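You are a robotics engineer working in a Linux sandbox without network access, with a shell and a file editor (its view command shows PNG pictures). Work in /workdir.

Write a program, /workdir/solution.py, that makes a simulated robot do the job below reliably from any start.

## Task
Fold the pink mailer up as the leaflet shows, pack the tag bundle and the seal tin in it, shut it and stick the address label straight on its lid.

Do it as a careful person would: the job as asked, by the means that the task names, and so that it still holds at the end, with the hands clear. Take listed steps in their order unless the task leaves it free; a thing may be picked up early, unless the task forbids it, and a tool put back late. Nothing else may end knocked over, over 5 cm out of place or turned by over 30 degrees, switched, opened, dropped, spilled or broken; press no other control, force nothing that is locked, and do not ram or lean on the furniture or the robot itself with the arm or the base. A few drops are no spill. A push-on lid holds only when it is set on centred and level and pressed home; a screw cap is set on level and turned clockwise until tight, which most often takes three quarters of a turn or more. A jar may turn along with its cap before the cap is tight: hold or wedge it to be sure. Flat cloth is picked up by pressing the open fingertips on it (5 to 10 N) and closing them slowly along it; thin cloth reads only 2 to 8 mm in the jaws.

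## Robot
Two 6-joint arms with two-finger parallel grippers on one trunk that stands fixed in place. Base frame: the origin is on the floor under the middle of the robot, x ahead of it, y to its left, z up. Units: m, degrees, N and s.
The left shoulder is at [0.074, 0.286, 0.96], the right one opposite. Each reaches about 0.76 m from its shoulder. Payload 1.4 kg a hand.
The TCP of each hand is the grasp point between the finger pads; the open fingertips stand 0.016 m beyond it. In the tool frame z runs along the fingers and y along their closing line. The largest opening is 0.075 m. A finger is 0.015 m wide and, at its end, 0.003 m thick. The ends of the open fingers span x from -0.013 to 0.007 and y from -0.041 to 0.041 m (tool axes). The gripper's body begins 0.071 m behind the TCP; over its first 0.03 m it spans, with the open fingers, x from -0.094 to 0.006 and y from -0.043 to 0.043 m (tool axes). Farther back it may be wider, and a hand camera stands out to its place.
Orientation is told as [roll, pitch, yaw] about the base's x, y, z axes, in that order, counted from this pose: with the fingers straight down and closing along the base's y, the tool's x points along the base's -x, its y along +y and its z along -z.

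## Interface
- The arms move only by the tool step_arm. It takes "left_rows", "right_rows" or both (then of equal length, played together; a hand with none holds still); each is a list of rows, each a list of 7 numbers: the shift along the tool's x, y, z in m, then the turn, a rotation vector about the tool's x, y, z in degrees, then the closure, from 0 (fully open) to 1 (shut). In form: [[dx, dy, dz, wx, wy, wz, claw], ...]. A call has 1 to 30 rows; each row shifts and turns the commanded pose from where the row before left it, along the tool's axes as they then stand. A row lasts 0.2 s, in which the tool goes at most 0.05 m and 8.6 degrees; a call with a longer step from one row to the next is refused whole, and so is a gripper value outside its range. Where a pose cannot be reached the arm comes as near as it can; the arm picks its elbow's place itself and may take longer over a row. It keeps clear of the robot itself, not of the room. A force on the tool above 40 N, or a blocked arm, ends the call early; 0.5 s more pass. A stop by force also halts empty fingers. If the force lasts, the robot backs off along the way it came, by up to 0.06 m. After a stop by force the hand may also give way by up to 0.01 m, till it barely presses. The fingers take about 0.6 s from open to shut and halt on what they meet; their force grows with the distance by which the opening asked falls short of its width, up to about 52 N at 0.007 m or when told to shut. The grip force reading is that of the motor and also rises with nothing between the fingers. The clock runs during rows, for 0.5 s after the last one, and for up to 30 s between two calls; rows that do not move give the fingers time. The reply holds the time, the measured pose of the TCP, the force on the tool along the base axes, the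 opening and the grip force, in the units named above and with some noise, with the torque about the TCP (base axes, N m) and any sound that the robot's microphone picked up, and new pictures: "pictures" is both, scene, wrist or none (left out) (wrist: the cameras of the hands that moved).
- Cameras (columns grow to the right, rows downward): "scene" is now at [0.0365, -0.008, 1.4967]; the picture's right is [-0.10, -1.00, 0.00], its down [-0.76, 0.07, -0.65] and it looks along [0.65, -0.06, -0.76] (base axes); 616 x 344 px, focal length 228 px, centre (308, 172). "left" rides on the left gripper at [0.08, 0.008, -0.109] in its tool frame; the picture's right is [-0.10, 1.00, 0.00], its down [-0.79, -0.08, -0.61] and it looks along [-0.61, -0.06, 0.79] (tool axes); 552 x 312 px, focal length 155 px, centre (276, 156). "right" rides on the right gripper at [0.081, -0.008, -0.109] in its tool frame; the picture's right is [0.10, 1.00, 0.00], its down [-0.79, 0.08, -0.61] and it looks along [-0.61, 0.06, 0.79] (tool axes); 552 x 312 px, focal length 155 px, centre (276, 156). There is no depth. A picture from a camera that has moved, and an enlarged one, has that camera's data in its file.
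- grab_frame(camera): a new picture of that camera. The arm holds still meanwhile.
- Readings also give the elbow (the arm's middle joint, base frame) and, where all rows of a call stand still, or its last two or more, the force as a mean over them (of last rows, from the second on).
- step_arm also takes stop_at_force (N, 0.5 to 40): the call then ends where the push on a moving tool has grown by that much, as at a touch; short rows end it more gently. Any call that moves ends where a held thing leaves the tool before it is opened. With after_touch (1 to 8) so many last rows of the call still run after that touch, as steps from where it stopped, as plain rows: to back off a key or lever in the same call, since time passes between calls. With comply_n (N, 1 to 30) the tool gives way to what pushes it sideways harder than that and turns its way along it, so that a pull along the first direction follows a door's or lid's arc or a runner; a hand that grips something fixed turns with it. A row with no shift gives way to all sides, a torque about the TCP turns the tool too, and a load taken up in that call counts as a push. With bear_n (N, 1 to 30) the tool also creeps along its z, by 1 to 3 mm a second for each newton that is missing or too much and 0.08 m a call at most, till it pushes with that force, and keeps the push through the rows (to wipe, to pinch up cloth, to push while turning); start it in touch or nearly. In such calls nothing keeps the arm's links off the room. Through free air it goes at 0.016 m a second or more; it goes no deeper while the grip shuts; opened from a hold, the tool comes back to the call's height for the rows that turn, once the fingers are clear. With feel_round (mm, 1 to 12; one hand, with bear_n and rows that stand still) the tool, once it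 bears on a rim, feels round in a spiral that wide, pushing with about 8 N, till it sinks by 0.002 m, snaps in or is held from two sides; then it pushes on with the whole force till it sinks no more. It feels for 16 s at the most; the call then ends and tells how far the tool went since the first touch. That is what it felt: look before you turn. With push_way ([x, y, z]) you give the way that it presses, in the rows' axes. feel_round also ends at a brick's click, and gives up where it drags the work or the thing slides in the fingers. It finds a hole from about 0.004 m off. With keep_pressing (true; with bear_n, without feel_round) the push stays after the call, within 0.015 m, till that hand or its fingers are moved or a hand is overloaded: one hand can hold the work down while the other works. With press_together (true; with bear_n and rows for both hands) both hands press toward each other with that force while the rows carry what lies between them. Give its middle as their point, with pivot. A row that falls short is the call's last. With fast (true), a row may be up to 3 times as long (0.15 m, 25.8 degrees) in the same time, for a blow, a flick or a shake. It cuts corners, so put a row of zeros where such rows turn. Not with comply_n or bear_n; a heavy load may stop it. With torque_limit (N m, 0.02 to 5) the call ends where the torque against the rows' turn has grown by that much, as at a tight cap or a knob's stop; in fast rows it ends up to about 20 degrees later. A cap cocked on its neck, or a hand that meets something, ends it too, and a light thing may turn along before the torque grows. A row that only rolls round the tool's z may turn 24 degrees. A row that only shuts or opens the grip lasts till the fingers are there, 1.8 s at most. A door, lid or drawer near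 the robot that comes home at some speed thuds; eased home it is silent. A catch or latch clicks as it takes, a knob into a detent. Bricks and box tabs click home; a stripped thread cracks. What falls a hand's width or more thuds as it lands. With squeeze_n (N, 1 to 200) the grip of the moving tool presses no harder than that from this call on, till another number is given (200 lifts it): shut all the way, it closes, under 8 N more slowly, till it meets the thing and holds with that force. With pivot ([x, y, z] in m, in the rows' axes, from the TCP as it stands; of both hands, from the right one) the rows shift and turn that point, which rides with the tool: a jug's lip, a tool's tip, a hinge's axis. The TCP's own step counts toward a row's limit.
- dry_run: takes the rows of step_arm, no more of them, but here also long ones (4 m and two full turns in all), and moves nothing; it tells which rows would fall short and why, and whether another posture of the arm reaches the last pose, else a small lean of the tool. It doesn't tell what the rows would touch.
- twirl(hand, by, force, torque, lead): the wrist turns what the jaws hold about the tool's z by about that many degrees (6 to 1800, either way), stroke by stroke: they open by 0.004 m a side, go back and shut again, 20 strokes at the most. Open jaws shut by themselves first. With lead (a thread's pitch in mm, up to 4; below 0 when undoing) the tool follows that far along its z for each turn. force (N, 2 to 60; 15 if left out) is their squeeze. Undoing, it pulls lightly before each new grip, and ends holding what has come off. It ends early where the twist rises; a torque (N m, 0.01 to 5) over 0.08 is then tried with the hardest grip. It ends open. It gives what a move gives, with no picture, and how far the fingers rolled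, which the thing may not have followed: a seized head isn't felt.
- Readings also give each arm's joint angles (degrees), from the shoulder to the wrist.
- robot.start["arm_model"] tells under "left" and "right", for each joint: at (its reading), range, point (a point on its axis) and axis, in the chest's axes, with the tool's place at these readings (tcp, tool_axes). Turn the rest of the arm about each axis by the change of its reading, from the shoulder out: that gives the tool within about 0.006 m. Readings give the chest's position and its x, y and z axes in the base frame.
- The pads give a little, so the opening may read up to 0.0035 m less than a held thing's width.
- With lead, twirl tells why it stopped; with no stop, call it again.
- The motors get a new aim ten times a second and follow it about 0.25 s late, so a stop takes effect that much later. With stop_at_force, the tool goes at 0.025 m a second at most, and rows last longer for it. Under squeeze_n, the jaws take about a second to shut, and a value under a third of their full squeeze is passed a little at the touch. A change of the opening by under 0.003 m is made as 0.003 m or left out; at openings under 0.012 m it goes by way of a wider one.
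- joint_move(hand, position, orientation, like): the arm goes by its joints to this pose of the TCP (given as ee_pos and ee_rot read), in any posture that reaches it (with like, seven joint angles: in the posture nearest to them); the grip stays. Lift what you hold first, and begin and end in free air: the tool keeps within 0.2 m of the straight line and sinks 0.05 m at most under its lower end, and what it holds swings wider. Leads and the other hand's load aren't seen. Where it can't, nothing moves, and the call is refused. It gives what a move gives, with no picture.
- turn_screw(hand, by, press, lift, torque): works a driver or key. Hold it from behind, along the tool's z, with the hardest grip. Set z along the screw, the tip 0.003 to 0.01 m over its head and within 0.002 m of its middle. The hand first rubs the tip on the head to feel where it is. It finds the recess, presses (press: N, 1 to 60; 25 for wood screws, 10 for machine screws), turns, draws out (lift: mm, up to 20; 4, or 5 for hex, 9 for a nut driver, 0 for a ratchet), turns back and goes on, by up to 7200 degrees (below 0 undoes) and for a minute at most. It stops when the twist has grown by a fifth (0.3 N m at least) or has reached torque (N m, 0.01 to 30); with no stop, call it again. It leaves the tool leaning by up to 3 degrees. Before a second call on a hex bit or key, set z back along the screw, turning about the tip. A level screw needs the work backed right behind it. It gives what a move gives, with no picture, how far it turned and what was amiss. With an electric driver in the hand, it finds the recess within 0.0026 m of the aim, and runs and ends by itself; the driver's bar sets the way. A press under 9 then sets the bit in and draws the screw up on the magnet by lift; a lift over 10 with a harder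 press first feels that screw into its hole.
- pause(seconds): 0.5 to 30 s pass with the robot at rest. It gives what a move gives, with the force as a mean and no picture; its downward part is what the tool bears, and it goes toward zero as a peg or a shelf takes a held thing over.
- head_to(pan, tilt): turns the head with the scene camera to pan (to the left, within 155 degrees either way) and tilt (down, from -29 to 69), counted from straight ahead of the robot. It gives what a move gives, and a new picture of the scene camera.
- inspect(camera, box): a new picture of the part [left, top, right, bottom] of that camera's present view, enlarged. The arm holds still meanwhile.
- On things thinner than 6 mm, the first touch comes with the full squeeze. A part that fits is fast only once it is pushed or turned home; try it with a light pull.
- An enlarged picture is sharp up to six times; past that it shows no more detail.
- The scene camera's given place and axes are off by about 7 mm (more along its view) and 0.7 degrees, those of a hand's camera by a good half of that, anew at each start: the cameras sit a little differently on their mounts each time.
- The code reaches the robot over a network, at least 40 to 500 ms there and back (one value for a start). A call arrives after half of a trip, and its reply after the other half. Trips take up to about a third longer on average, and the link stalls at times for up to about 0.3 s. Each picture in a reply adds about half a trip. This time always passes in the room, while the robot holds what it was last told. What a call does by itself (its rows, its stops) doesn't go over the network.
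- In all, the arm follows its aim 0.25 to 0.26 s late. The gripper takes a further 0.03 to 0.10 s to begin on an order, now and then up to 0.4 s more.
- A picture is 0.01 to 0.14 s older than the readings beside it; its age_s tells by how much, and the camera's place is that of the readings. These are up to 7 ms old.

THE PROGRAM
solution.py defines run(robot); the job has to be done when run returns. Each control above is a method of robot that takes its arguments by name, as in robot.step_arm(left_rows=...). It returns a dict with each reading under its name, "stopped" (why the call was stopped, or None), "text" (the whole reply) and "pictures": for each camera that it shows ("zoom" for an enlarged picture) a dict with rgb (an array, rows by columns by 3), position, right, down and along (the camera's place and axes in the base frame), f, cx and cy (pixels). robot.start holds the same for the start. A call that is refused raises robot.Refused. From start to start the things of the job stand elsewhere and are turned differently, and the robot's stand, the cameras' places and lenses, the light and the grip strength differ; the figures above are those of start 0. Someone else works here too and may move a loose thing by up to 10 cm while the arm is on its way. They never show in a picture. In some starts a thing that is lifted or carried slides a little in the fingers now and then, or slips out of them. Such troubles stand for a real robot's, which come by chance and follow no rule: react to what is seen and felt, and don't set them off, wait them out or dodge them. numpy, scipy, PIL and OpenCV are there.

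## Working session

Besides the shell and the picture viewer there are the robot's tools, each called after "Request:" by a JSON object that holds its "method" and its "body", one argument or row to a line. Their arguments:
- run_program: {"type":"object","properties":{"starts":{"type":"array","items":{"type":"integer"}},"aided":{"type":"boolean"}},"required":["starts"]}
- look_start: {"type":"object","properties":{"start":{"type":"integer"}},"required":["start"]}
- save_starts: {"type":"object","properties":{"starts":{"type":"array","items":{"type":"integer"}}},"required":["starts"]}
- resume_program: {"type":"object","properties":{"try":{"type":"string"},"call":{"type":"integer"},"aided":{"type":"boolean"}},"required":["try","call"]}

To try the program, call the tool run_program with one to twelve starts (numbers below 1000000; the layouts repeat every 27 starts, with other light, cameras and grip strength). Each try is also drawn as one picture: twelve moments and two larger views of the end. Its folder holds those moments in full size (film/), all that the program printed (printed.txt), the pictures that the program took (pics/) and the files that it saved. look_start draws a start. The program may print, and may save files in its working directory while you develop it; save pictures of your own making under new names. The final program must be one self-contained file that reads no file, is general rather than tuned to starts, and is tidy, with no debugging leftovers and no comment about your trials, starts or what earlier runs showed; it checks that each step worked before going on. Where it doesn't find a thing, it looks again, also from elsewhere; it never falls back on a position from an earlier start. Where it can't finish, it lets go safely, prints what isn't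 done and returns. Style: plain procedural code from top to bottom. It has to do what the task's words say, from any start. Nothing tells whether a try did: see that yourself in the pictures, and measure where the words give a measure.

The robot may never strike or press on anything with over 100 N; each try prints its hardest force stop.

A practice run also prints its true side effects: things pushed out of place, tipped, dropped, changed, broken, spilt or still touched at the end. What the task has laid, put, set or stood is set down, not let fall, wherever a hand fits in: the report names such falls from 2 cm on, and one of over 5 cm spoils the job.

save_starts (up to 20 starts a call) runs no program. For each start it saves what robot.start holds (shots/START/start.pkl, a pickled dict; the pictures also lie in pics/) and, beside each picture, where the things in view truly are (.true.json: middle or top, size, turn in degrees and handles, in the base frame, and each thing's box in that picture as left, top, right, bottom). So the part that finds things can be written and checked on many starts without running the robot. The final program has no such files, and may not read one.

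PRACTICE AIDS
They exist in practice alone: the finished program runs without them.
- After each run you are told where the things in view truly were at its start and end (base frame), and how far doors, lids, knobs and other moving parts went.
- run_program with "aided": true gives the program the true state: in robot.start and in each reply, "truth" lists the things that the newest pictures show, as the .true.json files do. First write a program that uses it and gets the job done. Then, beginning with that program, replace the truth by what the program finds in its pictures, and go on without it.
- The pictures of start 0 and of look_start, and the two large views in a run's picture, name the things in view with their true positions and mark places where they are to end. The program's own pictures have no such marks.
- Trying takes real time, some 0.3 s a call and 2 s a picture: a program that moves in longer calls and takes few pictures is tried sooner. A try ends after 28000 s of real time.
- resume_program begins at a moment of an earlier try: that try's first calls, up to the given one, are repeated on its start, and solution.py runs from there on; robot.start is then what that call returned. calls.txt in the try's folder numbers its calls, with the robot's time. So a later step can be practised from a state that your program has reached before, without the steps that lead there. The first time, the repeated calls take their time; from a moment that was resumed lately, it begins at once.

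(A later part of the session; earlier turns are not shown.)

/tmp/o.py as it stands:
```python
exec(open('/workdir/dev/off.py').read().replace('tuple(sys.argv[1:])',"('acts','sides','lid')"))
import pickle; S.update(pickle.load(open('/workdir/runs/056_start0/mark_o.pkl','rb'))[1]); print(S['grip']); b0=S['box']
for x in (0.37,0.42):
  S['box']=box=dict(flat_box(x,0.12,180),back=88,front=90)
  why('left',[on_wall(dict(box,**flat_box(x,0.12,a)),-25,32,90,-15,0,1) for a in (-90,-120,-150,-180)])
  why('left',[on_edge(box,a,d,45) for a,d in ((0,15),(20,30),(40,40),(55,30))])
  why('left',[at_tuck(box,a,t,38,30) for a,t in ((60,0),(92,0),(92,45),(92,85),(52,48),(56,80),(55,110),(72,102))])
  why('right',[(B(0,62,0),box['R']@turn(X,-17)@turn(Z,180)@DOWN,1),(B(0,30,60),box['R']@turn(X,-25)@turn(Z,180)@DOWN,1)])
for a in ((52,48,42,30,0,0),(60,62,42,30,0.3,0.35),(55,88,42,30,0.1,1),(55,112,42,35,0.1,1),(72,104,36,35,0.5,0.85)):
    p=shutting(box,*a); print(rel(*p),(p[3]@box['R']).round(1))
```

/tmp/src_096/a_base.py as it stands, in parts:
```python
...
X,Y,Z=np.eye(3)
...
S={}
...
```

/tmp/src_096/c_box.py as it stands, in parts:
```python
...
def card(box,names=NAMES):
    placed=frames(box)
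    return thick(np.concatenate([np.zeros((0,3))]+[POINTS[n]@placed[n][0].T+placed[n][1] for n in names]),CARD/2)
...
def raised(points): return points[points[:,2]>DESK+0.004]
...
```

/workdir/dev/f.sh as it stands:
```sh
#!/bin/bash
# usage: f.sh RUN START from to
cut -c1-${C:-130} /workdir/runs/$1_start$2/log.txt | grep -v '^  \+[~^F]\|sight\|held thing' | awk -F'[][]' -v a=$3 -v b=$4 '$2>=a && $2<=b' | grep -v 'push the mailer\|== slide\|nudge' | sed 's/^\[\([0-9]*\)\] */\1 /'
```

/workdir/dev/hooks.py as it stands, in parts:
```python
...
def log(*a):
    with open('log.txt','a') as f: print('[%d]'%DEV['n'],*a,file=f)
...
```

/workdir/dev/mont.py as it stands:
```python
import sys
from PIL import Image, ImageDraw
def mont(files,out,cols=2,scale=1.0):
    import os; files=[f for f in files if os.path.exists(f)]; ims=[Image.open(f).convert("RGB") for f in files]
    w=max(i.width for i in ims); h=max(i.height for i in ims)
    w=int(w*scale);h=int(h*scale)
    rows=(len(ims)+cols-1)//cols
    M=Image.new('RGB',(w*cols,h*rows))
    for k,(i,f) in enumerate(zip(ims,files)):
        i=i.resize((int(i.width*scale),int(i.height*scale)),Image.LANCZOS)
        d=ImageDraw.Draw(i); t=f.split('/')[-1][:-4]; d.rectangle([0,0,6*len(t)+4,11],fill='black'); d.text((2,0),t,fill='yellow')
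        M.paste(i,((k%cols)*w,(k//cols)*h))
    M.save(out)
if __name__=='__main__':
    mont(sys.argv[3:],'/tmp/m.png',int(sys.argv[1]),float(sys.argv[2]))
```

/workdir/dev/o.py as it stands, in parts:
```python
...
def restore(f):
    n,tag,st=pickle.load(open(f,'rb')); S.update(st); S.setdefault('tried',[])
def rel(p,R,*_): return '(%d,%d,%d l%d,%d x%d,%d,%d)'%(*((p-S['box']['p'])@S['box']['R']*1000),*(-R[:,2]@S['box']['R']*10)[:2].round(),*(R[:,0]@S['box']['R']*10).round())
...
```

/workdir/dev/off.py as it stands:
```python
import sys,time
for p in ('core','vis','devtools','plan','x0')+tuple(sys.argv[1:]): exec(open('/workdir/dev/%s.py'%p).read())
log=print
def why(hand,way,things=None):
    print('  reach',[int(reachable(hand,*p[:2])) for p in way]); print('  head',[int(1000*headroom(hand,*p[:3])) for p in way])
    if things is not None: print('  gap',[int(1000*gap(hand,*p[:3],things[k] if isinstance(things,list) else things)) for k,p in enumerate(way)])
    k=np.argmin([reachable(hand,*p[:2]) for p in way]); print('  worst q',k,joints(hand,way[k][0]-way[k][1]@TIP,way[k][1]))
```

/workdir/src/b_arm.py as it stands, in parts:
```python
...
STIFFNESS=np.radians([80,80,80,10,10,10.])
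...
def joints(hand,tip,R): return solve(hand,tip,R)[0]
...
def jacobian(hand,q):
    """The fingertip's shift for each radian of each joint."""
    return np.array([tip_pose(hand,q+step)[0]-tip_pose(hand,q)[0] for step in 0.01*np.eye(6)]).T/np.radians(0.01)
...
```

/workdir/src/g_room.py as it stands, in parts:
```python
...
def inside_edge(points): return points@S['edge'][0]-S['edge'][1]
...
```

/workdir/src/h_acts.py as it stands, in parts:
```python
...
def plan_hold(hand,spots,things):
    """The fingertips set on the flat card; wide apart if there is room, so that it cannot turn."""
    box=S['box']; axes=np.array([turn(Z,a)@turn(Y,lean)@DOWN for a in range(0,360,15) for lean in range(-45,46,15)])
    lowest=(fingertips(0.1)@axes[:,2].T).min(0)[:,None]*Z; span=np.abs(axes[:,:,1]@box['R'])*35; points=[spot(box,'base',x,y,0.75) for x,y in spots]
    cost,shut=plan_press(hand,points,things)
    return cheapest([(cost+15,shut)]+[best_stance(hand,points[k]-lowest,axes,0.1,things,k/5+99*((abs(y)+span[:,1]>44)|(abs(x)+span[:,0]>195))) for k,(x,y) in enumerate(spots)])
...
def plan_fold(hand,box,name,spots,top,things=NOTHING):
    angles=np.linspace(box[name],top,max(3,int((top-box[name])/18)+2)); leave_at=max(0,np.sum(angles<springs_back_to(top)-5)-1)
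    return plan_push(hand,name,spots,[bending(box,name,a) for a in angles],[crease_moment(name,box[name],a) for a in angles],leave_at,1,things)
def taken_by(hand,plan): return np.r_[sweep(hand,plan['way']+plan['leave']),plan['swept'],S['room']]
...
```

```bash
cd /workdir; python3 - <<'P'
import glob,re
for d in sorted(glob.glob('runs/09[367]_start*')):
    L=open(d+'/log.txt').read().split('\n'); last=None
    for i,l in enumerate(L):
        if ' look (' in l: last=l
        if 'lean the lid back cost' in l:
            pk=[x for x in L[i:i+6] if 'peek' in x][:1]; lk=[x for x in L[i:i+9] if ' look (' in x][:1]; g=[x for x in L[i:i+4] if 'grip' in x][:1]
            f=lambda s:re.sub(r' (front|RFE|LFE|LW|LR|LL|RW|RR|RL) \S+','',s[s.find('T('):]).replace(' 751','').replace(' t0','')
            print(d[5:8],d[14:],l.split()[-1],g and g[0].split()[2:4],f(last),'=>',pk and f(pk[0]),'=>',lk and f(lk[0]))
P
```

```text
093 0 3.0 ['right', 'right'] T(393 133 -87)  back 67/71 lid -0/-7 tuck 0/8 RBE ?/94 LBE 94 LG 11/18 => T(399 140 -91)  back 75 lid -30 RBE 88 RG -7 LBE 94 LG 11 => T(399 140 -91)  back 75/80 lid -15/-22 tuck 0/8 RBE ?/93 LBE 94 LG 11/15
093 11 4.8 ['right', 'right'] T(430 142 -75)  back 70 RBE ?/77 LBE 92 LG 6 => T(434 142 -77)  back 77 lid -31 RBE 88 LBE 92 LG 6 => T(434 142 -77)  back 77/81 lid -16/-21 RBE ?/77 LBE 92 LG 6/0
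093 12 4.6 ['right', 'right'] T(359 133 -80)  back 71 RBE ?/84 LBE 93 LG 12 => T(365 135 -85)  back 79 lid -34 RBE 86 LBE 93 LG 12 => T(365 135 -85)  back 80 lid -18/-24 RBE ?/84 LBE 93 LG 12
093 13 4.5 ['right', 'right'] T(390 121 -78)  back 72/77 RBE ?/88 LBE 93 LG 11 => T(406 132 -88)  back 80 lid -24 RBE 81 LBE 93 LG 11 => T(406 133 -88)  back 80/85 lid -12/-20 RBE ?/80 LBE 93 LG 11
093 15 4.5 ['right', 'right'] T(413 172 -89)  back 74/78 RBE ?/93 LBE 90 LG 24 => T(416 174 -91)  back 82 lid -44 RBE 88 LG 24 => T(417 174 -90)  back 81 lid -24 RBE ?/93 LBE 90 LG 24/27
093 17 5.8 ['right', 'right'] T(427 138 -82)  back 74 lid 5/0 RBE ?/65 LBE 91 LG 16 => T(444 134 -87)  back 82 lid -29 RBE 85 LBE 91 LG 15 => T(443 135 -87)  back 81 lid ?/-19 RBE ?/64 LBE 91 LG 15
093 2 4.6 ['right', 'right'] T(418 129 -80)  back 72 lid 10/0 RBE ?/84 LBE 92 LG 5 => T(426 134 -85)  back 79 lid -34 RBE 85 LBE 92 LG 5 => T(426 134 -85)  back 80 lid -18/-24 RBE ?/85 LBE 92 LG 5/0
093 21 4.5 ['right', 'right'] T(425 194 -84)  back 73 lid 7/0 RBE ?/90 LBE 93 LG 18/25 => T(436 203 -91)  back 81 lid -35 RBE 84 RG -5 LBE 93 LG 18 => T(436 203 -91)  back 81 lid -18 RBE ?/88 LBE 93 LG 18/26
093 26 4.7 ['right', 'right'] T(422 133 -79)  back 74/78 lid 4/0 RBE ?/80 LBE 94 LG 7 => T(428 131 -81)  back 81 lid -40 RBE 88 LBE 94 LG 7 => T(428 132 -81)  back 80/85 lid -22/-30 RBE ?/87 LBE 94 LG 7
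093 4 5.3 ['right', 'right'] T(429 213 -89)  back 71/78 lid 8/0 RBE ?/69 LBE 92 LG 19 => T(441 208 -94)  back 79 lid -32 RBE 85 LBE 92 LG 19 => T(441 209 -94)  back 79 lid -17/-21 RBE ?/90 LBE 92 LG 19/28
093 7 4.6 ['right', 'right'] T(404 210 -78)  back 71/76 RBE ?/92 LBE 91 LG 16 => T(412 219 -83)  back 78 lid -30 RBE 85 LBE 91 LG 16 => T(412 220 -83)  back 78/82 lid -15/-20 RBE ?/90 LBE 91 LG 15/19
096 28 3.4 ['right', 'right'] T(347 182 -79)  back 65 lid 0/-5 tuck 0/8 RBE ?/91 LBE 96 LG 12/18 => T(354 190 -84)  back 73 lid -23 RBE 85 RG -7 LBE 96 LG 12 => T(355 191 -84)  back 73/76 lid -10/-16 tuck 0/8 RBE ?/89 LBE 96 LG 12/17
096 30 3.6 ['right', 'right'] T(399 148 -79)  back 71/76 lid 5/-1 RBE ?/95 LBE 90 LG 11 => T(401 155 -81)  back 78 lid -37 RBE 88 LBE 90 LG 11 => T(401 155 -81)  back 78/82 lid -20/-25 RBE ?/94 LBE 90 LG 11
096 32 3.4 ['right', 'right'] T(405 140 -93)  back 73 lid -1 RBE ?/93 LBE 94 LG 12/16 => T(416 149 -98)  back 80 lid -35 RBE 85 RG -7 LBE 94 LG 12 => T(416 149 -98)  back 80 lid ?/-23 RBE ?/89 LBE 94 LG 12
096 33 18.2 ['right', 'right'] T(423 239 -75)  back 71 lid 8 RBE ?/68 LBE 93 LG 17/27 => T(446 245 -88)  back 79 lid -12 RBE 77 LBE 92 LG 12 => T(444 247 -88)  back 79 lid -2 RBE ?/82 LBE 92 LG 12
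096 33 3.3 ['right', 'right'] T(419 238 -84)  back 77 lid -0 RBE ?/83 LBE 92 LG 12 => T(449 250 -103)  back 84 lid -14 RBE 71 LBE 92 LG 12 => T(449 250 -103)  back 83/61 lid -2/15 RBE ?/60 LBE 92/99 LG 12/0
096 33 13.3 ['right', 'right'] T(427 241 -84)  back 78/67 lid -1/7 RBE ?/71 LBE 92 LG 12 => T(462 249 752 -105 t1)  back 86 RBE 68 LBE 92 LG 12 => T(462 249 -106)  back 86 lid -2 RBE ?/71 LBE 92 LG 12
096 35 4.9 ['right', 'right'] T(364 197 -79)  back 68/73 lid 6/1 RBE ?/94 LBE 94 LG 11/15 => T(369 204 -84)  back 76 lid -32 RBE 85 LBE 94 LG 11 => T(368 205 -84)  back 75/80 lid -16/-22 RBE ?/91 LBE 94 LG 11
096 37 3.3 ['right', 'right'] T(370 183 -80)  back 70/75 lid 5/-3 RBE ?/90 LBE 92 LG 15 => T(374 188 -83)  back 78 lid -37 RBE 88 LBE 92 LG 15 => T(374 188 -83)  back 78/82 lid -20/-25 RBE ?/91 LBE 92 LG 15/25
096 41 3.0 ['right', 'right'] T(406 138 -86)  back 70/74 lid 1/-5 RBE ?/96 LBE 92 LG 16/20 => T(408 143 -87)  back 77 lid -35 RBE 89 LG 16 => T(408 143 -87)  back 77/81 lid -18/-24 RBE ?/94 LBE 92 LG 16/20
096 46 3.3 ['left', 'left'] T(435 215 -79)  back 68/73 lid -0/-5 RBE ?/92 RG ?/-29 LBE 92 LG 13 => T(439 212 -78)  back 76 lid -31 RBE 87 RG -28 LBE 90 LG 13 => T(439 212 -78)  back 76/80 lid -16/-20 RBE ?/92 RG ?/-28 LBE 90 LG 13/25
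096 47 3.4 ['right', 'right'] T(387 157 -86)  back 71/76 lid 4/-4 RBE ?/93 LBE 90 LG 15 => T(393 163 -88)  back 79 lid -36 RBE 88 LBE 90 LG 15 => T(394 164 -88)  back 79/84 lid -18/-25 RBE ?/94 LBE 90 LG 15
096 50 3.4 ['left', 'left'] T(393 142 -78)  back 69/75 lid -0/-8 RBE ?/99 LBE 93 LG 12 => T(398 138 -76)  back 76 lid -32 RBE 94 LBE 89 LG 12 => T(397 138 -76)  back 75/81 lid -17/-24 RBE ?/98 LBE 89 LG 12
097 56 3.4 ['left', 'left'] T(414 139 -87)  back 70/75 lid -0/-8 tuck 0/8 RBE ?/69 LBE 91 LG 9/13 => T(421 132 -83)  back 77 lid -29 RBE 69 LBE 86 LG 9 => T(421 132 -83)  back 77/82 lid -15/-22 RBE ?/68 LBE 86 LG 9/14
097 58 10.7 ['right', 'right'] T(427 217 -79)  back 71 lid 6 RBE ?/89 LBE 91 LG 16/25 => T(440 230 -86)  back 79 lid -31 RBE 83 LBE 91 LG 16 => T(439 230 -86)  back 79 lid -16 RBE ?/88 LBE 91 LG 16/27
097 61 12.0 ['right', 'right'] T(390 207 -87)  back 72/77 lid 12/7 RBE ?/95 LBE 90 LG 16 => T(400 219 -94)  back 79 lid -33 RBE 84 LBE 90 LG 16 => T(400 219 -94)  back 79/84 lid -17/-23 RBE ?/92 LBE 90 LG 16
097 66 13.7 ['right', 'right'] T(359 133 -79)  back 80/85 lid 11/5 RBE ?/79 LBE 93 LG 10 => T(402 150 -103)  back 87 lid -12 RBE 66 LBE 93 LG 10 => T(402 150 -103)  back 85/90 lid -2/-8 RBE ?/76 LBE 93 LG 10
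097 66 3.3 ['left', 'left'] T(409 143 -87)  back 79/83 lid -1/-6 RBE ?/70 LBE 93 LG 10 => T(410 139 -85)  back 85 lid -43 LBE 89 LG 10 => T(411 139 -85)  back 82 lid ?/-30 RBE ?/69 LBE 89 LG 10/15
097 67 6.8 ['right', 'right'] T(398 114 -81)  back 82 lid 8/1 RBE ?/78 LBE 86 LG 26 => T(452 137 -113)  back 88 RBE 58 LBE 86 LG 26 => T(452 136 -113)  back 86 RBE ?/74 LBE 86 LG 26/62
097 67 7.9 ['right', 'right'] T(421 126 -89)  back 79/83 lid 8/2 RBE ?/68 LBE 86 LG 26 => T(472 133 -115)  back 87 RBE 64 LBE 86 LG 26 => T(472 133 -115)  back 87/93 lid ?/-3 RBE ?/71 LBE 86 LG 26/21
097 67 5.8 ['right', 'right'] T(418 128 -89)  back 81 lid 5/-0 RBE ?/69 LBE 86 LG 26 => T(467 136 -115)  back 87 lid -4 RBE 65 LBE 86 LG 26 => T(467 137 -115)  back 87 RBE ?/75 LBE 86 LG 26
097 69 9.5 ['right', 'right'] T(411 177 -79)  back 69/74 lid 10/5 RBE ?/94 LBE 94 LG 7 => T(419 191 -84)  back 77 lid -32 RBE 85 LBE 94 LG 7 => T(419 191 -85)  back 77/82 lid -17/-23 RBE ?/89 LBE 94 LG 7
097 71 6.5 ['right', 'right'] T(423 125 -90)  back 72/77 RBE ?/93 LBE 93 LG 16 => T(429 128 -93)  back 80 lid -37 RBE 88 LBE 93 LG 16 => T(429 129 -93)  back 80 lid ?/-27 RBE ?/94 LBE 93 LG 16
097 75 3.7 ['right', 'right'] T(423 216 -86)  back 70/75 lid 1/-5 RBE 91 LBE 91 LG 16 => T(431 224 -91)  back 78 lid -34 RBE 86 RG -6 LBE 91 LG 16 => T(431 224 -91)  back 78/82 lid -17/-21 RBE ?/91 LBE 91 LG 16
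097 76 3.8 ['right', 'right'] T(400 153 -75)  back 78/82 lid -1/-5 RBE ?/71 LBE 89 LG 15 => T(425 165 -89)  back 85 lid -28 RBE 76 LBE 89 LG 15 => T(425 165 -89)  back 86/92 lid -14/-21 RBE ?/73 LBE 89 LG 15/8
097 78 3.2 ['right', 'right'] T(414 159 -77)  back 68/74 lid -0/-8 RBE ?/83 LBE 92 LG 16 => T(427 162 -83)  back 75 lid -24 RBE 84 LBE 92 LG 16 => T(427 162 -83)  back 75/82 lid ?/-22 RBE ?/83 LBE 92 LG 16
097 80 3.5 ['right', 'right'] T(422 136 -78)  back 72 lid 0/-7 RBE ?/86 LBE 93 LG 9 => T(428 137 -80)  back 78 lid -35 RBE 88 LBE 93 LG 9 => T(428 137 -80)  back 79/83 lid -18/-27 RBE ?/87 LBE 93 LG 9
```

```bash
cd /workdir; cat dev/o.py; cat src/e_plan.py; sed -n 80,140p dev/hooks.py
```

```text
import sys,time,pickle,glob,json,os
from PIL import Image
for p in sorted(glob.glob('/workdir/src/*.py')): exec(compile(open(p).read(),p,'exec'))
np.set_printoptions(precision=3,suppress=True,linewidth=190)
log=print
def mark(*a): pass
def draw(box,cam,k=1):
    im=cv2.resize(np.ascontiguousarray(cam['rgb']),None,fx=k,fy=k,interpolation=cv2.INTER_CUBIC)
    for u in visible_borders(box,cam)[1]: cv2.circle(im,tuple(np.round((u+0.5)*k-0.5).astype(int)),1,(0,255,0),-1)
    return im
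def sheet(ims,cols,path='/tmp/m.png',scale=1):
    ims=list(ims); ims+=[ims[0]*0]*(-len(ims)%cols); im=np.vstack([np.hstack(ims[k:k+cols]) for k in range(0,len(ims),cols)]); Image.fromarray(cv2.resize(im,None,fx=scale,fy=scale,interpolation=cv2.INTER_AREA)).save(path)
def why(hand,way,things=None):
    print('  reach',[int(reachable(hand,*p[:2])) for p in way]); print('  head',[int(1000*headroom(hand,*p[:3])) for p in way])
    if things is not None: print('  gap',[int(1000*gap(hand,*p[:3],things[k] if isinstance(things,list) else things)) for k,p in enumerate(way)])
    k=np.argmin([reachable(hand,*p[:2]) for p in way]); print('  worst q',k,joints(hand,way[k][0]-way[k][1]@TIP,way[k][1]))
def log_if(*a): pass
def restore(f):
    n,tag,st=pickle.load(open(f,'rb')); S.update(st); S.setdefault('tried',[])
def rel(p,R,*_): return '(%d,%d,%d l%d,%d x%d,%d,%d)'%(*((p-S['box']['p'])@S['box']['R']*1000),*(-R[:,2]@S['box']['R']*10)[:2].round(),*(R[:,0]@S['box']['R']*10).round())
def pic(f):
    j=json.load(open(f[:-4]+'.json')); j['rgb']=np.array(Image.open(f).convert('RGB')); return camera(j)
#= Keeping clear
# The hand in tool axes from the fingertip: a wedge of fingers, a block, and balls behind it.
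FINGER=np.array([(x,3+0.3*d,-d) for d in (0,15,35,60,85) for x in (6,0.5-0.49*d,-5-0.98*d)])/1000
BODY=np.array([(x,y,-d) for x in (6,-27,-60,-94) for y in (-43,0,43) for d in (87,117)])/1000
BALLS=np.array([(-44,0,-130),(-44,0,-160),(85,0,-133),(50,0,-150),(15,0,-155),(-44,0,-182)])/1000
RADII=np.array([33,36,25,16,18]+[40]*8)/1000
WEDGE=np.array([(1,0,0,6),(-1,0,0.98,5),(0,1,0.3,3),(0,-1,0.3,3),(0,0,1,0),(0,0,-1,87)])/[1,1,1,1000]
CORNERS=np.array([(x,y,0) for x in (-5,6) for y in (-3,3)])/1000
NOTHING=np.zeros((0,4))
def carried(points,tip,R): return tip[...,None,:]+points@np.swapaxes(R,-1,-2)
def arm_balls(hand,tip,R):
    q=np.radians(joints(hand,tip,R)); upper,_,pitch=np.moveaxis(np.cumsum(q[...,1:4],-1),-1,0)[...,None]
    out=np.stack([np.cos(q[...,0]),np.sin(q[...,0]),0*q[...,0]],-1); near=carried(BALLS,tip,R); centre=near[...,-1,:]
    elbow=shoulder(hand)+out*(0.02+0.264*np.sin(upper))+Z*0.264*np.cos(upper); wrist=centre-0.074*(out*np.cos(pitch)-Z*np.sin(pitch))
    motor=centre+0.045*(out*np.sin(pitch)+Z*np.cos(pitch))
    return thick(np.concatenate([near,motor[...,None,:],np.linspace(wrist,elbow,6,axis=-2)],-2),RADII)
def shape(hand,tip,R,claw):
    finger=FINGER+[0,0.0375*(1-claw),0]
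    return np.concatenate([thick(carried(np.r_[finger,finger*[1,-1,1],BODY],tip,R)),arm_balls(hand,tip,R)],-2)
def gap(hand,tip,R,claw,things,fingers=True):
    """The distance from the hand and forearm, in one or many poses, to the nearest thing."""
    x,y,z=np.moveaxis((things[:,:3]-tip[...,None,:])@R*1000,-1,0); y=np.abs(y); beside=y-37.5*(1-claw)
    near=np.max([x-6,-94-x,y-43,z+87,-117-z],0)
    if fingers: near=np.minimum(near,np.max([x-6,(0.98*z-5-x)/1.4,-beside,(beside-3+0.3*z)/1.04,z,-z-87],0))
    balls=arm_balls(hand,tip,R); apart=cdist(balls[...,:3].reshape(-1,3),things[:,:3]).reshape(*balls.shape[:-1],-1)
    return (np.minimum(near/1000,(apart-RADII[:,None]).min(-2))-things[:,3]).min(-1,initial=1)
def headroom(hand,tip,R,claw):
    """The distance to the robot's own mounting plate, and of all but the fingertips to the desk."""
    balls=shape(hand,tip,R,claw); x,_,z,radius=np.moveaxis(balls,-1,0); at_tip=np.linalg.norm(balls[...,:3]-tip[...,None,:],axis=-1)<0.065
    ahead,above=x-0.164,np.abs(z-0.825)-0.05; plate=np.hypot(np.maximum(ahead,0),np.maximum(above,0))+np.minimum(np.maximum(ahead,above),0)-radius
    return np.minimum((z-radius+at_tip).min(-1)-DESK+0.012*(tip[...,2]<DESK),plate.min(-1))
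def thinned(things): return things[np.unique(np.round(things/0.012),axis=0,return_index=True)[1]]
def sweep(hand,stances):
    """The room that an arm takes up in these stances; the robot keeps widest of the wrist."""
    balls=np.concatenate([shape(hand,*s[:3]) for s in stances]); balls[:,3]+=np.where(balls[:,3]==RADII[-1],0.024,0.01)
    return balls
def around(hand):
    """The other hand and the things on the desk."""
    other=OTHER[hand]
    return np.r_[sweep(other,[(*S[other]['goal'],S[other]['claw'])]),S['room']]
def shortfall(value,wish): return np.maximum(0,1-value/wish)**2*10
def trouble(hand,tip,R,claw,things,wish=0.02):
    """What a stance costs: nothing if it is well within reach and clear of all."""
    return shortfall(reachable(hand,tip,R),12)+3*shortfall(headroom(hand,tip,R,claw),0.02)+shortfall(gap(hand,tip,R,claw,things),wish)
def worst(hand,stances,things,wish=0.02):
    tips,axes,claws=map(np.array,zip(*[s[:3] for s in stances]))
    return max(trouble(hand,tips[claws==c],axes[claws==c],c,things,wish).max() for c in set(claws))
def cheapest(options): return min(options,key=lambda option:option[0],default=(np.inf,None))
def affordable(option,what,limit=25):
    log(what,'cost %.1f'%option[0])
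    if option[0]>limit: raise RuntimeError('found no room to '+what)
    return option[1]
def leanings(tilts,rolls):
    """Tool axes that lean from straight down by these angles, to all sides and rolled all round."""
    sides=[(tilt,side) for tilt in tilts for side in np.linspace(0,360,max(1,round(tilt*0.45)),endpoint=False)]
    return np.array([rotation(tilt*turn(Z,side)[:,0])@turn(Z,roll)@DOWN for tilt,side in sides for roll in np.arange(rolls)*360/rolls])
STANCES=leanings((0,13,26,39,52,65,75),18)
def route(hand,tip,R,claw,margin):
    """Stances that lead by the joints to this one, keeping the margin except where an end lies closer."""
    things=np.r_[card(S['box']),around(hand)]; first,last=joints(hand,*S[hand]['goal']),joints(hand,tip,R); chance=np.random.default_rng(0)
    def room(q):
        pose=tip_pose(hand,q)
        return min(gap(hand,*pose,claw,things),headroom(hand,*pose,claw),pose[0][2]-DESK)
    def apart(a,b): return np.abs((b-a)*[1,1,1,0.5,0.4,0.25]).max()
    ends=[(q,room(q)) for q in (first,last)]
    def clear(q,k): return room(q)>min(margin,*(near+0.002*(1-k/400)*apart(q,end) for end,near in ends))-0.004-k*2e-5
    def free(way,k):
        steps=np.concatenate([np.linspace(a,b,int(apart(a,b)/2.5)+3)[1:-1] for a,b in zip(way,way[1:])])
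        return all(clear(q,k) for q in chance.permutation(steps))
    if free([first,last],0): return [(tip,R,claw)]
    for k in range(450):
        scatter=0.6+k/250; shares=([0.5],[0.05,0.95],[0.2],[0.8],[0.2,0.8])[k%5]
        stops=[np.clip(first+share*(last-first)+scatter*chance.normal([0,-8,-8,10,0,0],[12,10,12,15,12,10]),LOW+3,HIGH-3) for share in shares]
        if all(clear(q,k) and reachable(hand,*tip_pose(hand,q))>2 for q in stops) and free([first,*stops,last],k):
            log_if(k>100,'route',k)
            return [(*tip_pose(hand,q),claw) for q in stops]+[(tip,R,claw)]
    raise RuntimeError('found no free way for the %s hand'%hand)
def go(hand,way,**options): move({hand:way},**options)
def travel(hand,stance,margin=0.025): go(hand,route(hand,*stance[:3],margin),by_joints=True)
def drawn_back(stance,distance): return stance[0]-distance*stance[1][:,2],*stance[1:3]
def lifted_by(stance,height,claw=None): return stance[0]+height*Z,stance[1],claw or stance[2]
def back_off(hand,distance=0.045):
    stance=(*S[hand]['goal'],None); go(hand,[stance,drawn_back(stance,distance)])
def parked(hand): return np.array([0.27,0.48*SIDE[hand],1.0]),turn(Z,25*SIDE[hand])@turn(Y,-10)@DOWN,1
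def park(*hands):
    for hand in hands or HANDS:
        if np.linalg.norm(S[hand]['goal'][0]-parked(hand)[0])>0.001: travel(hand,parked(hand))
    st={k:v for k,v in S.items() if k not in('robot','reply')}; st['reply']={k:v for k,v in S['reply'].items() if k not in ('pictures','truth')}
    pickle.dump((DEV['n'],tag,st),open('mark_%s.pkl'%tag,'wb')); log('#### %s  t=%.0f real=%.0f'%(tag,S['reply'].get('t',0),time.time()-DEV['t']))
    if DEV['stop']==tag: raise KeyboardInterrupt
    action(*a,**k)
def run(robot):
    robot=Counted(robot)
    if BLOBS:
        import zlib
        DEV['n'],DEV['skip'],st=min((pickle.loads(zlib.decompress(base64.b64decode(b))) for b in BLOBS),key=lambda b:abs(b[2]['reply'].get('t',0)-robot.start.get('t',0))+sum(np.abs(np.subtract(b[2]['reply'][h+'_joint angles'],robot.start.get(h+'_joint angles',0))).sum() for h in HANDS)*('left_joint angles' in robot.start)); log('resumed',st['reply'].get('t'),robot.start.get('t')); S.update(st,robot=robot); S.setdefault('seen',True); S.setdefault('tried',[]); S['head']['rgb']=np.zeros((344,616,3),'u1')
    else: begin(robot)
    try: globals().get('experiment',dev_job)(); log('FINISHED real=%.0f'%(time.time()-DEV['t']))
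    except KeyboardInterrupt: log('HALT')
    except Exception: log('FAILED',traceback.format_exc()[-(90 if 'could not' in traceback.format_exc()[-90:] else 700):])
    if DEV.get('away',1): robot.head_to(pan=150,tilt=-25)
def dev_job():
    for f in ('fold_up','pack_up','shut_up','label_up'):
        if f in globals(): globals()[f]()
_insist=insist
def insist(what,done,action,*a,**k):
    if DEV.get('once',1) and 'slide' not in what and 'turn' not in what and 'place' not in what: k['tries']=DEV.get('once',1)
    _insist(what,done,action,*a,**k)
```

```bash
cd /workdir; C=200 dev/f.sh 097 78 120 200; grep -E "^\[(13[3-9]|14[0-9]|16[89]|17[0-2])\]" runs/097_start78/raw.txt | cut -c1-150; for d in runs/096_* runs/097_*; do echo $d $(grep -E "== (raise the back|stand the back|lift the lid|raise the front)" $d/log.txt | awk '{print $3$5}' | uniq -c | tr -s ' \n' ' '); done
```

```text
121 hold right lag [2 2 0] push 15.0
123 peek T(398 148 753 -86 t2)  back 44 lid 8 LG 31
131 poor look 0.63 T(399 147 751 -87 t0)  back 20/27 lid ?/-11 LG ?/26
132 look (413 124 -89 t0) 0.63 T(399 147 751 -87 t0)  back 20/27 lid ?/-11 LG ?/26
132 #### half  t=254 real=304
132 == raise the back wall
132 hold the mailer cost 3.2
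132 bend the back wall over cost 3.6
137 hold right lag [-5  4  7] push 20.0
143 bend left lag [-3  5  5] push 0.9
144 peek T(361 141 751 -77 t0)  back 17 LG 16
149 poor look 0.54 T(361 141 751 -77 t0)  back 18/26 lid ?/-11 LG 16/0
150 look (375 120 -79 t0) 0.51 T(361 141 751 -77 t0)  back 18/32 lid ?/-20 LW 0/7 LG 16/0
150 == raise the back wall
150 hold the mailer cost 3.2
150 bend the back wall over cost 1.6
155 hold right lag [-2  6  6] push 20.0
161 bend left lag [2 1 2] push 0.9
162 peek T(309 112 782 -60 t14)  back 81 lid 8 RW 5 RR 5 RL 4 LG 16
167 look (323 98 -62 t0) 0.68 T(310 118 751 -61 t0)  back 38 LG 16/0
167 == raise the back wall
167 hold the mailer cost 3.2
167 bend the back wall over cost 0.6
172 stopped: stopped in row 4 (right hand): the force on the tool passed its limit at 40 N (the reading
172 STOP []
172 SNAG raise the back wall : the arms were stopped: stopped in row 4 (right hand): the force on the tool passed its limit at 40 N (the readings are from after the stop); the commanded pose is now 
180 look (323 98 -62 t0) 0.67 T(310 118 751 -60 t0)  back 38 LG 16/0
180 == raise the back wall
180 hold the mailer cost 3.2
180 bend the back wall over cost 0.6
185 hold right lag [-1  8  6] push 20.0
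190 bend left lag [-1  1  0] push 0.9
191 peek T(310 118 751 -60 t0)  back 107 lid 7 LG 16
196 look (322 100 -62 t0) 0.65 T(310 118 750 -60 t1)  back 55 LG 16/10
196 #### front  t=436 real=535
196 == raise the front wall
196 tip the mailer cost 0.1
[133] F [3, 2] step_arm []
[134] F [2, 5] step_arm []
[135] F [1, 3] step_arm []
[136] F [1, 2] step_arm []
[137] F [2, 8] step_arm []
[138] F [14, 8] step_arm []
[139] F [5, 8] step_arm []
[140] F [1, 8] step_arm []
[141] F [6, 6] step_arm []
[142] F [4, 6] step_arm []
[143] F [4, 6] pause []
[144] F [] inspect ['3.97 times; it has an f, cx and cy of its own']
[145] F [3, 7] step_arm []
[146] F [2, 7] step_arm []
[147] F [5, 4] step_arm []
[148] F [4, 5] step_arm []
[149] F [] inspect ['2.69 times; it has an f, cx and cy of its own']
[168] F [3, 4] step_arm []
[169] F [2, 6] step_arm []
[170] F [3, 4] step_arm []
[171] F [3, 3] step_arm []
[172] F [0, 1] step_arm ['stops so far: 1, the hardest at 40 N', 'stopped in row 4 (right hand): the force on the tool passed its limit at 40 N (the r
runs/096_start28 1 liftlid 1 raiseback 1 raisefront 1 standback
runs/096_start30 1 liftlid 1 raiseback 1 raisefront 1 standback
runs/096_start32 1 liftlid 1 raiseback 1 raisefront 1 standback
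runs/096_start33 1 liftlid 1 raiseback 1 raisefront 1 standback
runs/096_start35 1 liftlid 1 raiseback 1 raisefront 1 standback
runs/096_start36 1 liftlid 1 raiseback 1 raisefront 2 standback
runs/096_start37 1 liftlid 1 raiseback 1 raisefront 1 standback
runs/096_start41 1 liftlid 1 raiseback 1 raisefront 1 standback
runs/096_start45 1 liftlid 1 raiseback 1 raisefront 1 standback
runs/096_start46 1 liftlid 1 raiseback 1 raisefront 1 standback
runs/096_start47 2 liftlid 1 raiseback 1 raisefront 1 standback
runs/096_start50 1 liftlid 1 raiseback 1 raisefront 1 standback
runs/097_start56 1 liftlid 1 raiseback 1 raisefront 1 standback
runs/097_start58 1 liftlid 1 raiseback 1 raisefront 1 standback
runs/097_start61 1 liftlid 1 raiseback 1 raisefront 2 standback
runs/097_start65
runs/097_start66 1 liftlid 2 raiseback 1 raisefront 2 standback
runs/097_start67 1 liftlid 1 raiseback 1 raisefront 1 standback
runs/097_start69 1 liftlid 1 raiseback 1 raisefront 1 standback
runs/097_start71 1 liftlid 1 raiseback 1 raisefront 1 standback
runs/097_start75 1 liftlid 1 raiseback 1 raisefront 1 standback
runs/097_start76 1 liftlid 1 raiseback 1 raisefront 1 standback
runs/097_start78 1 liftlid 4 raiseback 1 raisefront 1 standback
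runs/097_start80 1 liftlid 1 raiseback 1 raisefront 1 standback
```

```bash
cd /workdir; cat src/f_cal.py; for d in runs/096_* runs/097_*; do echo ${d:5} $(grep -m1 flaws $d/log.txt | cut -d' ' -f3- | python3 -c "
import sys,re
print(' '.join(str(round(float(x))) for x in re.findall(r'-?[\d.]+',sys.stdin.read())))") '|' $(grep -E "hold (right|left) lag" $d/log.txt | head -6 | sed -E 's/.*hold (.).* lag \[ *(-?[0-9]+) +(-?[0-9]+) +(-?[0-9]+)\].*/\1\4/') '|' $(grep -E "look \(" $d/log.txt | sed -n 8p | cut -c8-70); done
```

```text
#= Finding the arms' flaws
def hand_camera(view,flaws):
    """The camera of a view, placed as the flawed arm truly holds it."""
    hand,cam=view['hand'],view['cam']; tip,R=view['reading']; true_tip,true_R=tip_pose(hand,true_joints(hand,joints(hand,tip,R),flaws,view['sense']))
    return dict(cam,p=true_tip+true_R@((cam['p']-tip)@R+flaws[10:13]),R=true_R@rotation(flaws[13:])@R.T@cam['R'])
def flaws_from(views,box):
    """Both arms' flaws and the blank's true place, from the hand cameras' views of the blank."""
    centre=spot(box,'base',0,50); usual=np.r_[USUAL_FLAWS,USUAL_FLAWS,0,0,0]; spread=np.r_[FLAW_SPREAD,FLAW_SPREAD,0.008,0.008,0.8]; x=np.zeros(len(usual))
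    def parts(x):
        values=usual+x*spread
        return dict(left=values[:16],right=values[16:32]),np.r_[values[32:34],0,0,0,values[34]]
    def errors(x,seen):
        flaws,drift=parts(x); found=[x]
        for view,cam,doubt in seen:
            cam,expected=shifted(cam,drift,centre),hand_camera(view,flaws[view['hand']]); R=cam['R']@expected['R'].T
            found.append(np.r_[cam['p']+R@(centre-expected['p'])-centre,rotation_vector(R)]/doubt)
        return np.concatenate(found)
    for reaches in ((20,12,12,8,4,3),(8,5,3,3)):
        flaws,drift=parts(x); seen=[]
        for view in views:
            cam=shifted(hand_camera(view,flaws[view['hand']]),-drift,centre)
            if not x.any(): cam=dict(cam,p=cam['p']+box['p']-best_places(box,cam,0.05,[0])[0]['p'])
            change,quality=fit(lambda change:(box,shifted(cam,change,centre)),np.zeros(6),[0.015]*3+[4]*3,reaches)
            if quality['agreeing']>50: seen.append((view,shifted(cam,change,centre),np.hypot(quality['doubt']/2,[0.0012]*3+[0.3]*3)))
        x=least_squares(errors,x,args=(seen,),loss='cauchy',f_scale=3,max_nfev=12).x
    flaws,drift=parts(x); sound=np.abs(errors(x,seen)[len(x):]).reshape(-1,6).max(1)<5
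    counts=[sum(ok for ok,(view,*_) in zip(sound,seen) if view['hand']==hand) for hand in HANDS]
    return flaws,dict(box,p=centre+turn(Z,drift[5])@(box['p']-centre)+drift[:3],R=turn(Z,drift[5])@box['R']),min(counts)
def viewpoints(hand,centre,count,slant=25):
    """Stances of widely differing joint angles from which the hand's camera looks down on a place."""
    chance=np.random.default_rng(0); things=thinned(np.r_[around(hand),raised(card(S['box']))])
    for steep,far in ((0.72,0.32),(0.6,0.38),(0.45,0.46)):
        axes=STANCES[chance.integers(len(STANCES),size=6000)]; sight=axes@turn(Y,-slant)[:,2]
        tips=centre-sight*chance.uniform(0.22,far,(len(axes),1))-axes@[0.08,0,-0.125]+chance.normal(0,0.03,sight.shape)
        fine=(sight[:,2]<-steep)&(tips[:,2]>DESK+0.07)&(reachable(hand,tips,axes)>10); tips,axes=tips[fine],axes[fine]
        if fine.any(): fine=(headroom(hand,tips,axes,0)>0.05)&(gap(hand,tips,axes,0,things)>0.05); tips,axes=tips[fine],axes[fine]
        if len(tips)>=3*count: break
    if len(tips)<count: raise RuntimeError('the %s hand cannot look from there'%hand)
    rays=centre-tips-axes@[0.08,0,-0.125]; q=joints(hand,tips,axes)*[2,1.5,1,1,1,0.6]; chosen=[np.argmin(rays[:,2]/np.linalg.norm(rays,axis=1)+np.abs(q[:,5])/1000)]
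    while len(chosen)<count: chosen.append(cdist(q,q[chosen]).min(1).argmax())
    return [(tips[k],axes[k],0) for k in chosen]
def hand_view(hand):
    """A picture of a hand's camera, with the readings that go with it."""
    wait(0.5); picture=S['robot'].grab_frame(camera=hand)['pictures'][hand]
    return dict(hand=hand,reading=reading(hand),sense=S[hand]['sense'],cam=prepared(camera(picture)))
def seen_by(hand): return hand_camera(hand_view(hand),S[hand]['flaws'])
def rest_head(box):
    """Find how the head camera truly sits, given where the blank truly lies."""
    S['head flaw']=(np.zeros(6),Z); cam=snapshot(*middle_of(box,S['head'])); centre=spot(box,'base',0,50)
    near=best_places(box,cam,0.06,[0])[0]; first=np.r_[box['p']-near['p'],0,0,0]
    change,quality=fit(lambda change:(box,shifted(cam,change,centre)),first,[0.03]*3+[2]*3,(12,12,8,5,3,3))
    S['head flaw']=(change,centre); log('head',change*[1e3,1e3,1e3,1,1,1],quality)
    return quality['agreeing']>100
096_start28 10 -3 -4 3 -2 3 4 | r-2 r4 r6 l2 r4 r6 | look (374 144 -84 t0) 0.93 T(369 144 751 -84 t0)
096_start30 10 -1 2 -2 1 0 0 | r-5 r3 r3 l1 r2 r3 | look (384 134 -78 t0) 0.89 T(372 140 751 -77 t0) back 33/37 L
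096_start32 10 0 5 2 -3 0 5 | r1 r2 r5 l1 r3 r6 | look (405 129 -79 t0) 0.87 T(406 137 751 -79 t0) back 34/28 L
096_start33 10 -4 0 6 -2 0 2 | r-6 r3 r3 l1 r3 | look (421 218 -80 t-6) 0.59 T(399 235 756 -79 t5) back 4/17 l
096_start35 10 -5 0 7 7 0 -7 | r-2 r5 r5 l1 r3 | look (352 194 -68 t0) 0.79 T(352 188 751 -69 t0) back 54 LG 1
096_start36 10 -4 1 6 -3 0 6 | r-3 r-1 r2 r1 l2 l2 | look (297 170 -100 t0) 0.88 T(300 174 751 -100 t0)
096_start37 10 -11 -3 13 -9 2 2 | r-4 r3 r4 l0 r3 r6 | look (356 177 -82 t50) 0.95 T(361 177 794 -83 t50) back 50 LG
096_start41 10 -1 -4 1 -1 0 -1 | r-4 r1 r1 l1 r1 r1 | look (343 129 -81 t0) 0.79 T(344 125 751 -80 t0) back 32/37 L
096_start45 10 -5 -2 8 0 -2 0 | r-4 r3 r3 l-2 r-1 r1 | look (373 81 -82 t-4) 0.58 T(374 83 761 -80 t5) back 6/19 lid
096_start46 10 -7 1 10 -4 -2 3 | r-3 r1 r4 l0 r3 | look (407 217 -69 t0) 0.74 T(414 205 751 -71 t0) back 26 LG 1
096_start47 10 -4 4 1 -1 1 5 | r-2 r4 r5 l1 r5 r5 | look (254 125 -90 t0) 0.87 T(255 121 751 -91 t0)
096_start50 10 -2 2 -1 2 1 -4 | r-2 r2 r3 l2 r2 r2 | look (408 132 -79 t50) 0.88 T(394 146 794 -77 t50) back ?/49
097_start56 10 -4 -4 4 -3 -1 0 | r-1 r1 r5 l1 r3 r2 | look (377 122 -81 t-1) 0.66 T(390 121 759 -81 t4) back 6/22 l
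097_start58 10 -2 0 2 4 -4 0 | r-5 r2 r4 l2 r3 | look (430 212 -80 t50) 0.91 T(429 212 794 -81 t50) back 50 LG
097_start61 10 1 -1 1 -6 -1 5 | r0 r5 r4 r5 l1 r2 | look (372 204 -69 t0) 0.80 T(372 195 751 -70 t0) back 33 LG 1
097_start65 10 -1 -4 6 -1 -4 6 | |
097_start66 10 -2 1 0 -2 1 2 | r-3 r4 r4 r6 l0 r6 | look (340 110 -79 t0) 0.83 T(338 112 751 -79 t0) back 58 LG 1
097_start67 10 -5 2 8 -4 2 -2 | r0 r6 r7 l0 r6 | look (396 161 -67 t51) 0.91 T(401 151 794 -69 t51) back 51 LG
097_start69 10 -6 -3 7 4 -2 -9 | r-4 r3 r6 l1 r4 r6 | look (392 185 -67 t50) 0.89 T(399 179 794 -69 t51) back 51 LG
097_start71 10 4 0 -1 0 1 1 | r-1 r4 r5 l0 r3 r5 | look (238 121 -87 t0) 0.92 T(253 120 751 -89 t0)
097_start75 10 -4 3 9 5 2 1 | r-2 r1 r4 l1 r2 | look (423 216 -78 t0) 0.80 T(435 209 751 -79 t0) front 46 bac
097_start76 10 3 0 -1 -7 1 11 | r-3 r5 r7 l1 r6 r6 | look (373 136 -79 t-6) 0.65 T(358 150 757 -79 t5) back 5/19 l
097_start78 10 -10 0 13 -3 3 -1 | r0 r7 r6 r6 r7 l1 | look (323 98 -62 t0) 0.68 T(310 118 751 -61 t0) back 38 LG 16
097_start80 10 -1 2 1 -2 -2 2 | r1 r4 r4 l1 r2 | look (337 125 -90 t0) 0.80 T(351 126 751 -90 t0)
```

```bash
cd /workdir; ls runs/097_start78/ | grep -E "^v(13|14|15|16)"; python3 dev/mont.py 2 0.9 runs/097_start78/v132*look.jpg runs/097_start78/v144*peek.jpg runs/097_start78/v150*look.jpg runs/097_start78/v162*peek.jpg
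```

```text
v132_010_look.jpg
v144_011_peek.jpg
v150_012_look.jpg
v162_013_peek.jpg
v167_014_look.jpg
```

View /tmp/m.png

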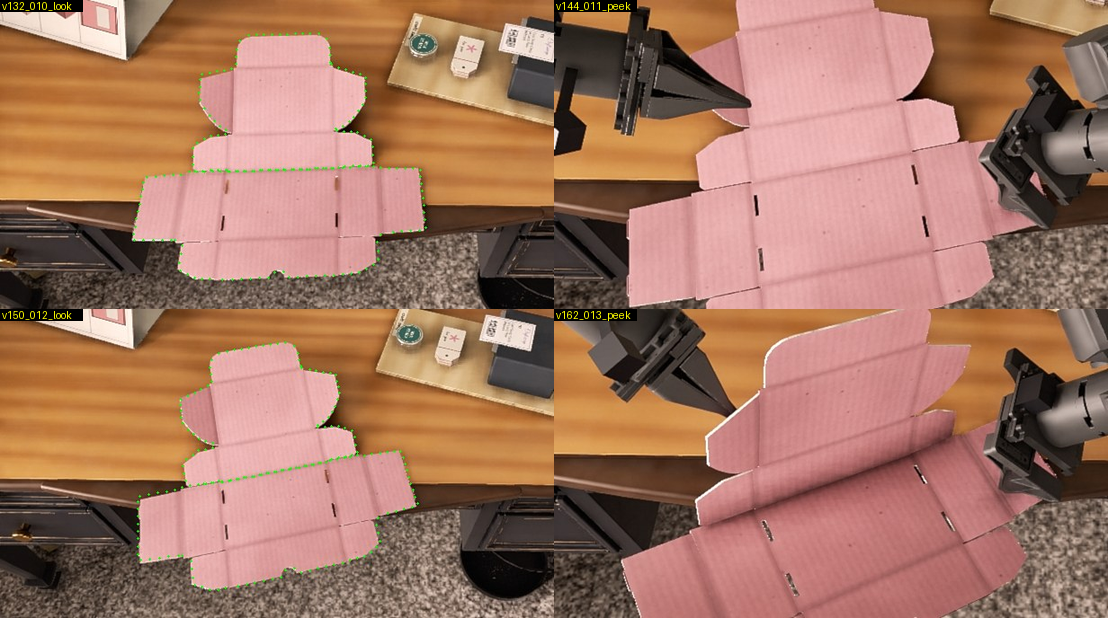

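```bash
cd /workdir; cat > /tmp/h.py <<'P'
exec(open('/workdir/dev/o.py').read())
log=lambda *a:None
def force(hand,st):
    J=jacobian(hand,joints(hand,*st[:2])); return 0.045/np.linalg.norm(J@np.radians(-Z@J/STIFFNESS))
for d in sorted(glob.glob('runs/09[67]_*')):
    out=d[5:]
    for tag,spots,top in (('half',[('tuck',-55,235),('lid',-68,212)],108),('over',[('lid',-66,toward_hinge)],152)):
        if not os.path.exists(d+'/mark_%s.pkl'%tag): continue
        restore(d+'/mark_%s.pkl'%tag)
        box=S['box']; box.update({'left wing':0,'back':box['back']+min(0,box['lid'])*0.7,'lid':max(0,box['lid'])}); low=dict(box,back=max(18,box['back']-6))
        things=np.r_[taken_by('left',plan_fold('left',low,'back',spots,top)[1]),raised(card(box))]
        c,h=plan_hold('right',[(60,-25),(110,-15),(130,0),(150,0),(170,0)],things)
        out+=' | %s %.1f %s claw %.1f F %.0f edge %d'%(tag,c,rel(*h),h[2],force('right',h),1000*min(inside_edge(h[0]+s*0.035*h[1][:,1]) for s in (1,-1)))
    print(out)
P
python3 /tmp/h.py
```

```text
096_start28 | half 4.7 (60,-25,4 l1,-7 x1,-7,-7) claw 0.1 F 5 edge 53 | over 10.1 (170,0,4 l5,-5 x5,-5,-7) claw 0.1 F 6 edge 99
096_start30 | half 3.2 (169,0,4 l6,-3 x6,-3,-7) claw 0.1 F 7 edge 130 | over 3.2 (169,0,3 l5,0 x-9,-1,5) claw 0.1 F 8 edge 157
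096_start32 | half 3.8 (59,-25,4 l1,-7 x1,-7,-7) claw 0.1 F 6 edge 43 | over 9.1 (170,0,4 l5,-5 x5,-5,-7) claw 0.1 F 6 edge 90
096_start33 | half 4.9 (150,0,4 l7,-1 x7,-1,-7) claw 0.1 F 6 edge 45 | over 11.1 (169,0,4 l5,-5 x5,-5,-7) claw 0.1 F 5 edge 88
096_start35 | half 3.2 (169,0,4 l6,-4 x6,-4,-7) claw 0.1 F 6 edge 133 | over 3.2 (170,0,4 l7,-2 x7,-2,-7) claw 0.1 F 7 edge 122
096_start36 | half 3.9 (60,-25,4 l1,-7 x1,-7,-7) claw 0.1 F 6 edge 114 | over 16.6 (130,0,2 l3,0 x-10,-1,3) claw 0.1 F 8 edge 163
096_start37 | half 3.2 (170,0,4 l7,-3 x7,-3,-7) claw 0.1 F 7 edge 132 | over 3.1 (170,0,3 l5,0 x-9,-1,5) claw 0.1 F 8 edge 173
096_start41 | half 3.2 (170,0,4 l6,-3 x6,-3,-7) claw 0.1 F 7 edge 95 | over 3.2 (170,0,4 l7,-1 x7,-1,-7) claw 0.1 F 8 edge 119
096_start45 | half 3.2 (170,0,4 l6,-3 x6,-3,-7) claw 0.1 F 8 edge 129 | over 3.2 (170,0,4 l7,-1 x7,-1,-7) claw 0.1 F 8 edge 152
096_start46 | half 4.2 (60,-24,4 l1,-7 x1,-7,-7) claw 0.1 F 5 edge 49 | over 13.2 (170,0,3 l4,-2 x8,-4,-5) claw 0.1 F 7 edge 92
096_start47 | half 5.2 (169,0,2 l2,1 x-8,-5,3) claw 0.1 F 11 edge 167 | over 4.2 (170,0,4 l7,2 x7,2,-7) claw 0.1 F 10 edge 183
096_start50 | half 3.2 (169,0,4 l6,-3 x6,-3,-7) claw 0.1 F 7 edge 89 | over 3.1 (170,0,3 l5,0 x-9,-1,5) claw 0.1 F 9 edge 106
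097_start56 | half 4.1 (60,-25,4 l1,-7 x1,-7,-7) claw 0.1 F 6 edge 125 | over 4.3 (169,0,4 l7,2 x7,2,-7) claw 0.1 F 10 edge 176
097_start58 | half 4.0 (60,-24,4 l1,-7 x1,-7,-7) claw 0.1 F 5 edge 42 | over 10.2 (170,0,4 l5,-5 x5,-5,-7) claw 0.1 F 5 edge 90
097_start61 | half 3.2 (170,0,4 l6,-4 x6,-4,-7) claw 0.1 F 6 edge 102 | over 3.2 (170,0,3 l5,0 x-9,0,5) claw 0.1 F 7 edge 114
097_start65
097_start66 | half 6.6 (150,0,3 l-2,-4 x4,8,5) claw 0.1 F 9 edge 162 | over 9.1 (170,0,4 l7,2 x7,2,-7) claw 0.1 F 11 edge 168
097_start67 | half 3.2 (169,0,4 l6,-4 x6,-4,-7) claw 0.1 F 6 edge 163 | over 3.2 (169,0,4 l7,-1 x7,-1,-7) claw 0.1 F 8 edge 147
097_start69 | half 4.4 (60,-24,4 l1,-7 x1,-7,-7) claw 0.1 F 5 edge 116 | over 5.9 (169,0,4 l7,2 x7,2,-7) claw 0.1 F 9 edge 169
097_start71 | half 3.2 (170,0,4 l6,-4 x6,-4,-7) claw 0.1 F 7 edge 187 | over 3.2 (170,0,4 l7,-1 x7,-1,-7) claw 0.1 F 9 edge 178
097_start75 | half 3.8 (59,-24,4 l1,-7 x1,-7,-7) claw 0.1 F 6 edge 48 | over 9.6 (169,0,4 l5,-5 x5,-5,-7) claw 0.1 F 5 edge 95
097_start76 | half 3.2 (169,0,4 l6,-3 x6,-3,-7) claw 0.1 F 7 edge 69 | over 3.1 (170,0,3 l5,0 x-9,-1,5) claw 0.1 F 8 edge 106
097_start78 | half 3.2 (170,0,4 l6,-4 x6,-4,-7) claw 0.1 F 6 edge 37 | over 3.1 (170,0,3 l5,0 x-9,-1,5) claw 0.1 F 8 edge 85
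097_start80 | half 3.4 (170,0,3 l5,-1 x-9,1,5) claw 0.1 F 8 edge 136 | over 3.6 (169,0,3 l5,2 x-8,-3,5) claw 0.1 F 9 edge 140
```

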